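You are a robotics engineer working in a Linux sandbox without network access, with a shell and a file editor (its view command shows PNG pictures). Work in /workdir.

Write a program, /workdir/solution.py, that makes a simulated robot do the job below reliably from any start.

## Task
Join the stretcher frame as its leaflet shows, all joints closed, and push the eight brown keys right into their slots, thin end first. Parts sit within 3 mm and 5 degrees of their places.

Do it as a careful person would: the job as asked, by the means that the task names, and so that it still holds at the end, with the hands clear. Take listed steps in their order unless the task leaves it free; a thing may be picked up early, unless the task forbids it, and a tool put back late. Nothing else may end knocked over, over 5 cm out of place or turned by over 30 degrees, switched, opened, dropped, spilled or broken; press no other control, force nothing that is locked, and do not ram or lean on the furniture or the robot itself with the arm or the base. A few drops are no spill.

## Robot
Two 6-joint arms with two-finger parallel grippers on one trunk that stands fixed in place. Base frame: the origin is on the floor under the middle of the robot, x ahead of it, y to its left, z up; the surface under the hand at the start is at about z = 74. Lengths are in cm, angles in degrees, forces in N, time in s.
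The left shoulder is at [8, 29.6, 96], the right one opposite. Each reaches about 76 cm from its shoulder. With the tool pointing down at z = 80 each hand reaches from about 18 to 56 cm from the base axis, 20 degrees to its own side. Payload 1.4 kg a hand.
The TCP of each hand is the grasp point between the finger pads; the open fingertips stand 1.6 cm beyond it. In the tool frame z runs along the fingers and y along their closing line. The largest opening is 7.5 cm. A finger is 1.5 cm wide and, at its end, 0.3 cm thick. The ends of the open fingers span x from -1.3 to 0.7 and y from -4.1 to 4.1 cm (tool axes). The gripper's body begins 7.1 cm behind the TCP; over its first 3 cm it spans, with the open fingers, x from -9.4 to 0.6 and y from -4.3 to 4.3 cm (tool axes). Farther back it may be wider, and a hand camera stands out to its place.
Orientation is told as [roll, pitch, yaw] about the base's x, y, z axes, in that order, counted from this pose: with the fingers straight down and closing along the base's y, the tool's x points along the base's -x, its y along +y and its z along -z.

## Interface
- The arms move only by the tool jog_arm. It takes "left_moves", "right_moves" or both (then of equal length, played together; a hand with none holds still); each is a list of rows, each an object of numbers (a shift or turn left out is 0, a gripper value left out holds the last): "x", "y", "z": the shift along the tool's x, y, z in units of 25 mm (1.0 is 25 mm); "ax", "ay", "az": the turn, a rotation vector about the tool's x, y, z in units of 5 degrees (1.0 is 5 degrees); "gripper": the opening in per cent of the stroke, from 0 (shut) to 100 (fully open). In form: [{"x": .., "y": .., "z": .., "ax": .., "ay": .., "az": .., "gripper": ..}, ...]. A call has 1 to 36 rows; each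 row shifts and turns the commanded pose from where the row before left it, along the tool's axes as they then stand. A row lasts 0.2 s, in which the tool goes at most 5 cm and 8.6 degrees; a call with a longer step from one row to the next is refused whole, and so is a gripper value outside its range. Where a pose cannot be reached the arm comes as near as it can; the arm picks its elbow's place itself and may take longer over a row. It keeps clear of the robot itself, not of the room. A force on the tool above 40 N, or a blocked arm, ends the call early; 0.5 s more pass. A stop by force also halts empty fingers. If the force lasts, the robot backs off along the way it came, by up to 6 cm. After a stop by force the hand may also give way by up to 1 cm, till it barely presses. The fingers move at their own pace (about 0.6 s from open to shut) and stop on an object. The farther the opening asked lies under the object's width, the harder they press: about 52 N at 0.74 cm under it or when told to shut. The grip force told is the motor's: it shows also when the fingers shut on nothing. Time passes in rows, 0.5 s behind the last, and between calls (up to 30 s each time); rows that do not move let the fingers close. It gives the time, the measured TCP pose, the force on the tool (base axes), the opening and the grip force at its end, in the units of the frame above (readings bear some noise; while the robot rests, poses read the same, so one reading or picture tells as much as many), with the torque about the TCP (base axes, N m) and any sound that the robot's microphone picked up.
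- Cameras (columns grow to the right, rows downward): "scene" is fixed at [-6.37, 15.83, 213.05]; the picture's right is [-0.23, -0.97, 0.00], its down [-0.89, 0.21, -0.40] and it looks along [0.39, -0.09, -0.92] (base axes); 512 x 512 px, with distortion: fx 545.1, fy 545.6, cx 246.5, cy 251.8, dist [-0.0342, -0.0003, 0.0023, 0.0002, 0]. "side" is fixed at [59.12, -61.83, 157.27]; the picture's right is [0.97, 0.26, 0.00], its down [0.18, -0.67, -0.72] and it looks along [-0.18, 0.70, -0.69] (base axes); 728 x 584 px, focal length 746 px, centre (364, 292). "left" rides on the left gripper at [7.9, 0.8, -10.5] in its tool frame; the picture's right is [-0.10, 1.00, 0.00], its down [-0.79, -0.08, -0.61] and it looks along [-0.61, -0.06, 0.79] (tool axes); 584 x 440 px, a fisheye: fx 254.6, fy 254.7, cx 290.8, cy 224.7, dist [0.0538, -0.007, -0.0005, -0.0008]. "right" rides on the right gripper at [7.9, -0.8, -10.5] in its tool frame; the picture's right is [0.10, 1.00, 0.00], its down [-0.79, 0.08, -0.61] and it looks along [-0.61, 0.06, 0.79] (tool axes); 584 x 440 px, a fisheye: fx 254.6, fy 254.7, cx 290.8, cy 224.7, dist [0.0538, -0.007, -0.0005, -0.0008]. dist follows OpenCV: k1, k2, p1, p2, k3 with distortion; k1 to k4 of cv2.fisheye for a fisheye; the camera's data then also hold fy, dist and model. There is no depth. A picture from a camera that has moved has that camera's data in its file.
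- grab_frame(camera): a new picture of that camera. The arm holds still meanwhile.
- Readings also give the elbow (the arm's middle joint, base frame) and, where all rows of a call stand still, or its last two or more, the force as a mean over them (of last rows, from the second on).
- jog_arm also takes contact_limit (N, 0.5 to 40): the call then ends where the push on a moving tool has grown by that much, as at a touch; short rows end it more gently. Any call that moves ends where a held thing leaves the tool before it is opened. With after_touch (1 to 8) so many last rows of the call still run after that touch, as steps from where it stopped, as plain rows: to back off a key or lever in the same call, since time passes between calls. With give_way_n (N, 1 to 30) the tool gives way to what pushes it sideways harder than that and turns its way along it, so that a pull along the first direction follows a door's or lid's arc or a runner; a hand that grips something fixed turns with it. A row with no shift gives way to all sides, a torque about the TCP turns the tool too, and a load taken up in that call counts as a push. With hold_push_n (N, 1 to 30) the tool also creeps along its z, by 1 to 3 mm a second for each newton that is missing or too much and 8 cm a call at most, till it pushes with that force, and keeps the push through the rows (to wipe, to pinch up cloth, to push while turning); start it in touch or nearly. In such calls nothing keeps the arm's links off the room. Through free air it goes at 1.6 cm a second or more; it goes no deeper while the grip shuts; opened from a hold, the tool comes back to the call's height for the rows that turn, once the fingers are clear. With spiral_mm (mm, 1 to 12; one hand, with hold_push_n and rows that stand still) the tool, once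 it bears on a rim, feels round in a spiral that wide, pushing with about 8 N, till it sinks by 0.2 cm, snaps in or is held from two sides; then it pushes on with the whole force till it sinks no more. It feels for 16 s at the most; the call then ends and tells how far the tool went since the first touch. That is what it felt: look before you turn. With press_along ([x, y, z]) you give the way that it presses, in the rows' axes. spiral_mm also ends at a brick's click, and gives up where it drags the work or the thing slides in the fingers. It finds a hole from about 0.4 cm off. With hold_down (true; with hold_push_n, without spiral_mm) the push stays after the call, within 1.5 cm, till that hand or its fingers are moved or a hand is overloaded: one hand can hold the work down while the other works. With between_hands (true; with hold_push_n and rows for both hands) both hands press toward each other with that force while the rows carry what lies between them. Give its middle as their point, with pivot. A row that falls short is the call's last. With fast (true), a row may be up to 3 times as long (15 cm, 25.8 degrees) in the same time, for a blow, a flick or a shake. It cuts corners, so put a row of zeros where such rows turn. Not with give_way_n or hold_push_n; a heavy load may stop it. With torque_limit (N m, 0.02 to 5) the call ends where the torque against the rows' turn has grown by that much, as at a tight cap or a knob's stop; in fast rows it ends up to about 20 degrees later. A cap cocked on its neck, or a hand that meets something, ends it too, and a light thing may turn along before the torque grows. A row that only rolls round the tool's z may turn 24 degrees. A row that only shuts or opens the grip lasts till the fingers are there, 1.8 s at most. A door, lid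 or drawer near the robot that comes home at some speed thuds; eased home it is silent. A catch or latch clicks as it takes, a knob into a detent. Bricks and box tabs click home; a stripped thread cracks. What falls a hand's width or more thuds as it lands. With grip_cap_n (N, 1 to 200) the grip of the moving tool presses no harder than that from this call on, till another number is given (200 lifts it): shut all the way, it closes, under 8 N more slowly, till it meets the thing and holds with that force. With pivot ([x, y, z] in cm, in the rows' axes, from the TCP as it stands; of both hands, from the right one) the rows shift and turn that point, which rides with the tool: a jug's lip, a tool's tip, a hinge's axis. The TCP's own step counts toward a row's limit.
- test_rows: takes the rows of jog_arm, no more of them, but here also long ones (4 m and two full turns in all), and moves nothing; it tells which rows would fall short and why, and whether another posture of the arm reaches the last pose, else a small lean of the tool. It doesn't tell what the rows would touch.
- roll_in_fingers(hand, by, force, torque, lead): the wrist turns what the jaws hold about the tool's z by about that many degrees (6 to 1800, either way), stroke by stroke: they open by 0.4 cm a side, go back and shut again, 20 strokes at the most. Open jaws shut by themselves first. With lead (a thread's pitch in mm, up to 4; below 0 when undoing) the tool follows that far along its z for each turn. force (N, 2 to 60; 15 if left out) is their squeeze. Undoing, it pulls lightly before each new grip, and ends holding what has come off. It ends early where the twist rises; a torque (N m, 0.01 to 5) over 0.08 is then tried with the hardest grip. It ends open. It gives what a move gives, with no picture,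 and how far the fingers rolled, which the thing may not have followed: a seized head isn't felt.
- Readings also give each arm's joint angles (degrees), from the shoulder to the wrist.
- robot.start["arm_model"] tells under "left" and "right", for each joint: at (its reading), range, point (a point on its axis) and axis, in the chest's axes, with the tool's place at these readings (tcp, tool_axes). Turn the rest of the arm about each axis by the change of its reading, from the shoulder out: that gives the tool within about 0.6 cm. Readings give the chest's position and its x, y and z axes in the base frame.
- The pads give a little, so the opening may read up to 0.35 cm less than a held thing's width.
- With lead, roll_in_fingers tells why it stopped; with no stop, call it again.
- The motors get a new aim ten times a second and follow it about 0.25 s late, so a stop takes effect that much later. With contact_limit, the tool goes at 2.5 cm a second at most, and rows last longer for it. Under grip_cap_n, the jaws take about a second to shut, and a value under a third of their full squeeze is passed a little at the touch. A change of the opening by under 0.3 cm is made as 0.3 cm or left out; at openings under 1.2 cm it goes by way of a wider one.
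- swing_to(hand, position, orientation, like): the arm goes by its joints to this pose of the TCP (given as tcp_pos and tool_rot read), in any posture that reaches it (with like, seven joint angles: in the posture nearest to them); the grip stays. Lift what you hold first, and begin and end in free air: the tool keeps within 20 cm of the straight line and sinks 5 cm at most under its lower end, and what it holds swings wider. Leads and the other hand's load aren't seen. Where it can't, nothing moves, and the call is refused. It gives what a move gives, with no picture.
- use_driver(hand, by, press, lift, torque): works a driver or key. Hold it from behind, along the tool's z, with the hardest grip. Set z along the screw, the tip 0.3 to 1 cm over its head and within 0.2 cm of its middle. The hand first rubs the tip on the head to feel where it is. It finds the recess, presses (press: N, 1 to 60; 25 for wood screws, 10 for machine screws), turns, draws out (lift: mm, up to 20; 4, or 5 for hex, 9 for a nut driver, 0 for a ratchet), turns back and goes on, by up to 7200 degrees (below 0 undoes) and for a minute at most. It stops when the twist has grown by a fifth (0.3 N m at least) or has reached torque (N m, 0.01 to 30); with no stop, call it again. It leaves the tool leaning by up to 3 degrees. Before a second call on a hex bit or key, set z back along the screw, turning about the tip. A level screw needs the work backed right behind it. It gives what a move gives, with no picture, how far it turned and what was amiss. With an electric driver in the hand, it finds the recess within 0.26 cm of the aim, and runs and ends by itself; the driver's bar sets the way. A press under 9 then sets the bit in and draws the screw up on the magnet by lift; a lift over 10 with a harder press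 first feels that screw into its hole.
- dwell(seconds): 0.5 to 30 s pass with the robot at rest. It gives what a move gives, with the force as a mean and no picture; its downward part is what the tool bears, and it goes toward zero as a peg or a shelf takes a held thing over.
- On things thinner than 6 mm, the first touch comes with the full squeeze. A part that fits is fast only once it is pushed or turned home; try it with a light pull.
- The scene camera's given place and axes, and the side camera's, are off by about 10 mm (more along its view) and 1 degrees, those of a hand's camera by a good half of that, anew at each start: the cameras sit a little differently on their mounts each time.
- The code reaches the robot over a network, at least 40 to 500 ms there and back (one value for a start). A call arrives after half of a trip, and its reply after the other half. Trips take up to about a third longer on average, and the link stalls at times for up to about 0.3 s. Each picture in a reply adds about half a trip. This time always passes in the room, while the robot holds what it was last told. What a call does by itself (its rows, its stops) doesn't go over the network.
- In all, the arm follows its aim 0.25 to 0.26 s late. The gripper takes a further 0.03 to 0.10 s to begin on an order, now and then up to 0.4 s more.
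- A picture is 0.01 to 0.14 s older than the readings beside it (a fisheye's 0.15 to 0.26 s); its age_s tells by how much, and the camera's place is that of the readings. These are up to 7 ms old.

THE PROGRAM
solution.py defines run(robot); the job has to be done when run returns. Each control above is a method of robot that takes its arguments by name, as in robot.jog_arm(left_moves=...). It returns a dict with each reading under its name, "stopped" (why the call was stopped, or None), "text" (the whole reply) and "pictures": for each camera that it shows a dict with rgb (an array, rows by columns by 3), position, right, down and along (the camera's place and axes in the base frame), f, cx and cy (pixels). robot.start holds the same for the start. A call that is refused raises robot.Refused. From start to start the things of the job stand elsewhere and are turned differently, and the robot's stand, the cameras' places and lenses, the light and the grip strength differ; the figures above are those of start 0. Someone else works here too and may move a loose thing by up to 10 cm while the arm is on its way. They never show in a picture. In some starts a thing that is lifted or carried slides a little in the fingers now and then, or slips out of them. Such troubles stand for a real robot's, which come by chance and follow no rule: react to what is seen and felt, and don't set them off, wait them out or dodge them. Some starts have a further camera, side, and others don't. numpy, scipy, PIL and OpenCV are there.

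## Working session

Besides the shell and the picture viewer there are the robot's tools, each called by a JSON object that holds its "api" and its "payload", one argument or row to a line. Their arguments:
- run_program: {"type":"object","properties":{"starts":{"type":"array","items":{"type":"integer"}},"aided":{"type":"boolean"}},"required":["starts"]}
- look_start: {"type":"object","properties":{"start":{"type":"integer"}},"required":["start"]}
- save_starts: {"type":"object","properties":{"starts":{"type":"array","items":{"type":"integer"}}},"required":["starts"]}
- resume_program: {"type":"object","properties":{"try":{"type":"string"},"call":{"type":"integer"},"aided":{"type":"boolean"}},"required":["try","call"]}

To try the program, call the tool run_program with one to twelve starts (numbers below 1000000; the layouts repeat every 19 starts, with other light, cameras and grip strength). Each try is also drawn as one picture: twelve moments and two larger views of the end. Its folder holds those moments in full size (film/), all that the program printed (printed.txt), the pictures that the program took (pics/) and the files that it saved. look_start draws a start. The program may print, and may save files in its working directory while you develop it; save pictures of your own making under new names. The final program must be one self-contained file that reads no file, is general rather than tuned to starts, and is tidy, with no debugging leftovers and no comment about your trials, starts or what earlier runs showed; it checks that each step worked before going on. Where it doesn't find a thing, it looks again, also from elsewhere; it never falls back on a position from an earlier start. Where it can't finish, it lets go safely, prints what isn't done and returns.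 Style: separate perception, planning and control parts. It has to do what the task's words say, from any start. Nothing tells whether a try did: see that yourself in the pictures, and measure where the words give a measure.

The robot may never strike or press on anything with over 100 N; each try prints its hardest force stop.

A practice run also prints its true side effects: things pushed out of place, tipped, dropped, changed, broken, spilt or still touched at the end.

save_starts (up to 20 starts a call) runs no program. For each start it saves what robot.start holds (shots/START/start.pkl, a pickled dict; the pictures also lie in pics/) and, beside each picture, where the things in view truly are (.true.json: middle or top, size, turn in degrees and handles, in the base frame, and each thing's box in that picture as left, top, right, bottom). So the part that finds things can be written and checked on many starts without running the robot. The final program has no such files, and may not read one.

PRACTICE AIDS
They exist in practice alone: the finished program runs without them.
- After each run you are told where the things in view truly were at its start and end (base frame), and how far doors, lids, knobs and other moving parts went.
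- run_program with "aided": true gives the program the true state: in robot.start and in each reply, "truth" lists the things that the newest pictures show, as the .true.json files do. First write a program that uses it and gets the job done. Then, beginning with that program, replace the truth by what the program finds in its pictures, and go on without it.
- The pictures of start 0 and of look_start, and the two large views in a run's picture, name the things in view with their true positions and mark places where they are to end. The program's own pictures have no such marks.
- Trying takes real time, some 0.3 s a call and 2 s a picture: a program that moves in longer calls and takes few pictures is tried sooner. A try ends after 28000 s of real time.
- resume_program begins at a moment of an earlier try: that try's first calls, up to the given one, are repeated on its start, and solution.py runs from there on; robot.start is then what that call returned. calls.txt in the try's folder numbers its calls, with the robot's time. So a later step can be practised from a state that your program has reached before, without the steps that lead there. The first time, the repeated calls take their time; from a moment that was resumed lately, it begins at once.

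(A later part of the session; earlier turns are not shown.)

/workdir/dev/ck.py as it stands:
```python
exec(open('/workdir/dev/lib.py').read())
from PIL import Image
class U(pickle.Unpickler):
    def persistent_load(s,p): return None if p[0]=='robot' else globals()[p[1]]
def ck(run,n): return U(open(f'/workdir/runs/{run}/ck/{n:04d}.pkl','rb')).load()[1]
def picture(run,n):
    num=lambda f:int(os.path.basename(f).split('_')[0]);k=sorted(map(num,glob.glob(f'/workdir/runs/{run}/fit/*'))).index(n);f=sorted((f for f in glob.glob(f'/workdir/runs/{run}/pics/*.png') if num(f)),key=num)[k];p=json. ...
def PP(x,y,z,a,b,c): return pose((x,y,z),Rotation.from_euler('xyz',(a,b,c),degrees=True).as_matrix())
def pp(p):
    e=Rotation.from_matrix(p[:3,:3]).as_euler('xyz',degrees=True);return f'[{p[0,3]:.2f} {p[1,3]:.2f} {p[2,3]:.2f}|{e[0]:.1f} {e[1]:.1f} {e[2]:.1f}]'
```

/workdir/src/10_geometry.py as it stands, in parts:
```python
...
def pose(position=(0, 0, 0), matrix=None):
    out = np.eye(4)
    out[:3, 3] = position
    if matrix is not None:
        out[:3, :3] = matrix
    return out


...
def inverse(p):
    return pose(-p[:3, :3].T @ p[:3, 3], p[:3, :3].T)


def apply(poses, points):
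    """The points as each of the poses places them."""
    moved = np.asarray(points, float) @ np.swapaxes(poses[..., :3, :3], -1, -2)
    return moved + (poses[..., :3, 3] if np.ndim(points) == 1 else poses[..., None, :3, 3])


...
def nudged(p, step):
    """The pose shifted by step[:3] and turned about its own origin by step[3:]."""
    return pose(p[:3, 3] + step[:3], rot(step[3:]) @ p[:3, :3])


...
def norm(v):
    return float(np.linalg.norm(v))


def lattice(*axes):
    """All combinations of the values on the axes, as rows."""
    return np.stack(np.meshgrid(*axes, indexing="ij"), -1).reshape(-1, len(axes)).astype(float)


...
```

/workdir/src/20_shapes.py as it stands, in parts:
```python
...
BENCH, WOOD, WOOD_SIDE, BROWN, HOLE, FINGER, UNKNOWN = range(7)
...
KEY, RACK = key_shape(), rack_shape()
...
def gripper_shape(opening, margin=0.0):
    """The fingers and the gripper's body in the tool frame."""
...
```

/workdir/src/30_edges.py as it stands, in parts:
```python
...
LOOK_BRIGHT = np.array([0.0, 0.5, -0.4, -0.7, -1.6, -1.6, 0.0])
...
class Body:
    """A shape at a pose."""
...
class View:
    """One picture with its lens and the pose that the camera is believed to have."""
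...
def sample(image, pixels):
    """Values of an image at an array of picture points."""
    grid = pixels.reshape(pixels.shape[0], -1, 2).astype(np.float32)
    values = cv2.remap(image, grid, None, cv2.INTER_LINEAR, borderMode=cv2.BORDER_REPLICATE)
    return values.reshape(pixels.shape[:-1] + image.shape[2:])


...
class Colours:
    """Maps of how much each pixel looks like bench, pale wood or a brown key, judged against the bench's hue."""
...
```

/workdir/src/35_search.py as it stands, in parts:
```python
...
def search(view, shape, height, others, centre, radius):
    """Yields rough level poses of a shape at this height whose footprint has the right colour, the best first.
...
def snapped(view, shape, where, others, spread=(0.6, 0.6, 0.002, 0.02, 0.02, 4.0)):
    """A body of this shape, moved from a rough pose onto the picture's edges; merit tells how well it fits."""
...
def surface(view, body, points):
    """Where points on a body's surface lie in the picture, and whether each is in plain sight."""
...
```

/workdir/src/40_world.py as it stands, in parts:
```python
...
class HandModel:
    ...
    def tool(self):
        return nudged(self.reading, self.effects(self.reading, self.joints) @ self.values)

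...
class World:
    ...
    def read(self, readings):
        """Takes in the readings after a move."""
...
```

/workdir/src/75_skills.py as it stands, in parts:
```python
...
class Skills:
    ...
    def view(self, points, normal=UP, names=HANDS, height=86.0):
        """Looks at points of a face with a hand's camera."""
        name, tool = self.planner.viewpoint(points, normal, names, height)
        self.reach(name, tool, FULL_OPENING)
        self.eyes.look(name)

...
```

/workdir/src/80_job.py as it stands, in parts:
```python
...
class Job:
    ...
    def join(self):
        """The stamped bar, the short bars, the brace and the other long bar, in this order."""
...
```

```bash
cd /workdir && cp -r src /tmp/src_before && cat > /tmp/t3.py <<'E'
exec(open('/workdir/dev/ck.py').read())
import re
def nums(s): return [float(x) for x in re.findall(r'-?\d+\.?\d*',s)]
def coloured(view,body,others):
    half=body.shape.half
    points=lattice(np.linspace(-0.9,0.9,16)*half[0],(-0.2*half[1],0.2*half[1]),[half[2]])
    keep=view.bodies;view.bodies=[body]+others
    pixels,seen=surface(view,body,points);view.bodies=keep
    return sample(view.colours.key,pixels[None])[0][seen].mean() if seen.sum()>3 else -1
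rows=[]
for run in sorted(os.listdir('runs')):
    if not run.startswith('029'): continue
    L=open(f'runs/{run}/log.txt').read().split('\n');step=0;c=0
    for i,l in enumerate(L):
        if l.startswith('STEP'): step=int(l.split()[1])
        if ' tip ' in l and L[i-1].startswith('    look'):
            n=int(L[i-1].split()[1]);c+=1
            if c%4 and not(run=='029_start1' and n==569): continue
            a,b=[nums(x) for x in re.findall(r'\[([^\]]*\|[^\]]*)\]',l)[:2]]
            if run=='029_start1' and n>569: continue
            J=ck(run,step);W=J.world;p,cam=picture(run,n);h=W.hands[cam]
            v=View(p);v.colours=Colours(v);v.bodies=[]
            grip=PP(*b);tool=PP(*a)@inverse(grip);v.pose=tool@h.mount
            if run=='029_start1' and n==569: grip=PP(-1.79,0.01,2.15,-179.7,-15.0,179.4)
            others=[Body(gripper_shape(1.7,0.05),inverse(h.mount),rides=True,traced=False)]+[t for t in W.things if t.shape is not KEY]
            r=[]
            for br in (-0.7,-0.5,-0.4):
                LOOK_BRIGHT[BROWN]=br
                bd=snapped(v,KEY,tool@grip,others,(.08,.02,.08,.3,1.6,.3));r+=[bd.share,bd.merit]
            r.append(coloured(v,bd,others))
            LOOK_BRIGHT[BROWN]=-0.5
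            alt=[snapped(v,KEY,tool@nudged(pose(),s)@grip,others,(.8,.03,.4,.3,7.5,.3)) for s in lattice([0],[0],(0,.5),[0],(15,-15),[0])]
            alt=[x for x in alt if norm(apply(x.pose,(2.4,0,0))-apply(bd.pose,(2.4,0,0)))>0.4]
            x=max(alt,key=lambda x:x.merit) if alt else None
            r+=[x.merit,coloured(v,x,others)] if x else [0,0]
            rows.append(r)
            if min(r[0],r[2])<0.6 or r[6]<0.7 or r[7]>r[3]-0.05: print(run,n,np.round(r,2))
R=np.array(rows);print(len(R));print(np.round(np.percentile(R,[2,10,50,90],axis=0),2))
E
python3 /tmp/t3.py
```

```text
029_start0 343 [0.81 0.67 0.81 0.68 0.96 0.7  0.09 0.61 0.06]
029_start0 407 [0.93 0.76 0.93 0.77 0.93 0.77 0.3  0.56 0.29]
029_start0 489 [0.95 0.85 0.95 0.86 0.95 0.86 0.83 0.85 0.84]
029_start0 619 [1.   0.76 1.   0.76 0.93 0.75 0.32 0.6  0.31]
029_start0 690 [1.   0.8  1.   0.8  1.   0.79 0.59 0.55 0.51]
029_start0 754 [0.97 0.92 0.97 0.92 0.97 0.92 0.13 0.44 0.12]
029_start0 766 [0.91 0.8  0.82 0.78 0.82 0.78 0.09 0.83 0.12]
029_start0 836 [0.55 0.42 0.52 0.41 0.52 0.4  0.05 0.59 0.04]
029_start0 847 [0.64 0.51 0.64 0.51 0.64 0.51 0.06 0.41 0.06]
029_start0 858 [0.68 0.5  0.68 0.5  0.68 0.52 0.11 0.45 0.11]
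029_start0 869 [0.78 0.6  0.83 0.65 0.83 0.66 0.07 0.56 0.09]
029_start0 912 [1.   0.83 1.   0.78 1.   0.78 0.21 0.82 0.29]
029_start1 493 [1.   0.86 1.   0.88 1.   0.87 0.42 0.64 0.34]
029_start1 560 [0.9  0.64 0.9  0.69 0.93 0.74 0.67 0.57 0.47]
029_start1 569 [0.47 0.36 0.77 0.54 0.8  0.61 0.66 0.6  0.47]
029_start14 405 [0.76 0.65 0.76 0.66 0.76 0.66 0.1  0.61 0.13]
029_start14 474 [0.67 0.54 0.76 0.56 0.76 0.57 0.36 0.58 0.21]
029_start14 693 [0.94 0.84 0.94 0.84 0.94 0.84 0.49 0.74 0.46]
029_start14 898 [1.   0.71 1.   0.71 1.   0.71 0.04 0.47 0.04]
029_start14 911 [0.92 0.68 0.83 0.65 0.83 0.62 0.07 0.78 0.09]
029_start15 397 [0.57 0.43 0.71 0.55 0.79 0.6  0.55 0.45 0.5 ]
029_start15 461 [0.93 0.81 0.93 0.81 0.96 0.82 0.59 0.51 0.5 ]
029_start15 537 [1.   0.92 1.   0.92 1.   0.92 0.88 0.88 0.88]
029_start15 671 [1.   0.86 1.   0.83 1.   0.83 0.68 0.54 0.62]
029_start15 694 [0.8  0.57 0.8  0.57 0.8  0.57 0.58 0.47 0.55]
029_start15 860 [0.42 0.3  0.48 0.36 0.48 0.36 0.59 0.38 0.47]
029_start15 946 [1.   0.88 1.   0.88 1.   0.91 1.   0.87 1.  ]
029_start15 959 [1.   0.92 1.   0.9  1.   0.9  1.   0.89 1.  ]
029_start16 443 [0.83 0.52 0.83 0.52 0.83 0.52 0.33 0.61 0.31]
029_start16 489 [0.9  0.78 0.93 0.8  0.93 0.79 0.5  0.41 0.38]
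029_start16 532 [1.   0.83 1.   0.83 1.   0.83 0.98 0.86 0.98]
029_start16 543 [1.   0.87 1.   0.86 1.   0.86 0.96 0.86 0.95]
029_start16 615 [1.   0.88 1.   0.88 1.   0.87 0.98 0.87 0.97]
029_start16 662 [0.97 0.76 0.97 0.8  0.9  0.74 0.58 0.55 0.56]
029_start16 673 [0.8  0.65 0.8  0.65 0.8  0.65 0.68 0.67 0.62]
029_start16 684 [0.73 0.61 0.73 0.59 0.73 0.59 0.52 0.64 0.5 ]
029_start16 788 [1.   0.89 1.   0.89 1.   0.87 0.81 0.89 0.79]
029_start16 886 [0.94 0.86 0.94 0.86 0.94 0.86 1.   0.84 1.  ]
029_start2 446 [0.78 0.62 0.89 0.73 0.89 0.73 0.43 0.54 0.37]
029_start2 488 [0.86 0.75 0.9  0.8  1.   0.85 0.63 0.37 0.28]
029_start2 666 [0.89 0.62 0.74 0.49 0.74 0.49 0.52 0.38 0.49]
029_start2 707 [0.93 0.72 0.93 0.72 0.93 0.72 0.79 0.72 0.77]
029_start2 718 [0.88 0.72 0.94 0.76 0.94 0.76 0.44 0.75 0.45]
029_start2 808 [0.94 0.89 0.94 0.89 0.94 0.89 0.92 0.86 0.96]
029_start2 882 [0.83 0.69 0.86 0.71 0.9  0.72 0.21 0.53 0.2 ]
029_start2 893 [0.69 0.55 0.72 0.58 0.79 0.65 0.42 0.46 0.37]
029_start2 904 [0.91 0.83 1.   0.85 1.   0.84 0.03 0.79 0.03]
029_start3 293 [0.8  0.74 0.8  0.73 0.8  0.71 0.27 0.71 0.27]
029_start3 362 [0.93 0.75 0.96 0.77 0.96 0.77 0.48 0.43 0.35]
029_start3 442 [0.95 0.85 0.95 0.85 0.95 0.85 0.94 0.92 0.93]
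029_start3 515 [1.   0.86 1.   0.86 1.   0.87 0.95 0.82 0.95]
029_start3 564 [0.92 0.69 0.92 0.67 0.92 0.67 0.61 0.73 0.57]
029_start3 574 [0.93 0.73 0.93 0.72 0.93 0.72 0.7  0.88 0.69]
029_start3 626 [0.95 0.76 0.97 0.79 0.95 0.75 0.7  0.71 0.71]
029_start3 745 [0.56 0.47 0.56 0.45 0.62 0.51 0.19 0.54 0.2 ]
73
[[0.5  0.39 0.54 0.43 0.56 0.44 0.04 0.   0.  ]
 [0.68 0.52 0.73 0.55 0.75 0.57 0.09 0.41 0.06]
 [0.94 0.79 0.94 0.79 0.95 0.79 0.66 0.64 0.5 ]
 [1.   0.9  1.   0.89 1.   0.9  0.96 0.86 0.95]]
```

```bash
cd /workdir && python3 - <<'E'
import glob,re
for f in sorted(glob.glob('runs/029*/log.txt')):
    L=open(f).read().split('\n');out=[]
    for i,l in enumerate(L):
        m=re.match(r'  take ([SLsb])\d.* p(-?\d+) sk(-?\d+)',l)
        if m:
            ws=[]
            for k in L[i+1:i+60]:
                if k.startswith('STEP'): break
                w=re.search(r' w=([\d.]+) g=([\d.]+)',k)
                if w and float(w[2])>20: ws.append(w[1])
            if m[3]!='0' or (ws and max(map(float,ws[:4]))>3.21): out.append(f'{m[1]} p{m[2]} sk{m[3]}:'+','.join(ws[:3]))
    print(f[9:16],' | '.join(out[:9]))
E
```

```text
start0/ S p12 sk-15:3.19,3.19,3.19
start1/ S p35 sk21: | S p12 sk15:3.19,3.19,3.19 | s p-35 sk21:3.15,3.15,3.15
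start14 S p-12 sk-15:3.19,3.19,3.19 | s p0 sk8:3.17,3.17,3.15
start15 L p0 sk8:3.19,3.19,3.19 | S p0 sk-21:3.19,3.19,3.19 | b p-12 sk-21:2.54,2.54,2.54
start16 s p-12 sk8:3.16,3.16,3.16 | S p45 sk-15:3.19,3.19 | S p45 sk-15: | S p35 sk-8: | S p35 sk-8:3.19,3.19,3.19
start2/ S p-12 sk-21:3.18,3.18,3.18 | b p24 sk-8:2.55,2.55,2.55
start3/ 
start5/ S p45 sk8: | S p45 sk15:3.36,3.36,3.36 | S p12 sk0:3.36,3.36,3.36 | S p0 sk0:3.36,3.36,0.0 | S p0 sk0:3.36,3.36,3.36 | S p0 sk0:3.36,3.36,3.36 | S p0 sk0:3.36,3.36,3.36 | S p0 sk0:3.36,3.36,3.36 | s p-12 sk-8:3.17,3.17,3.17
```

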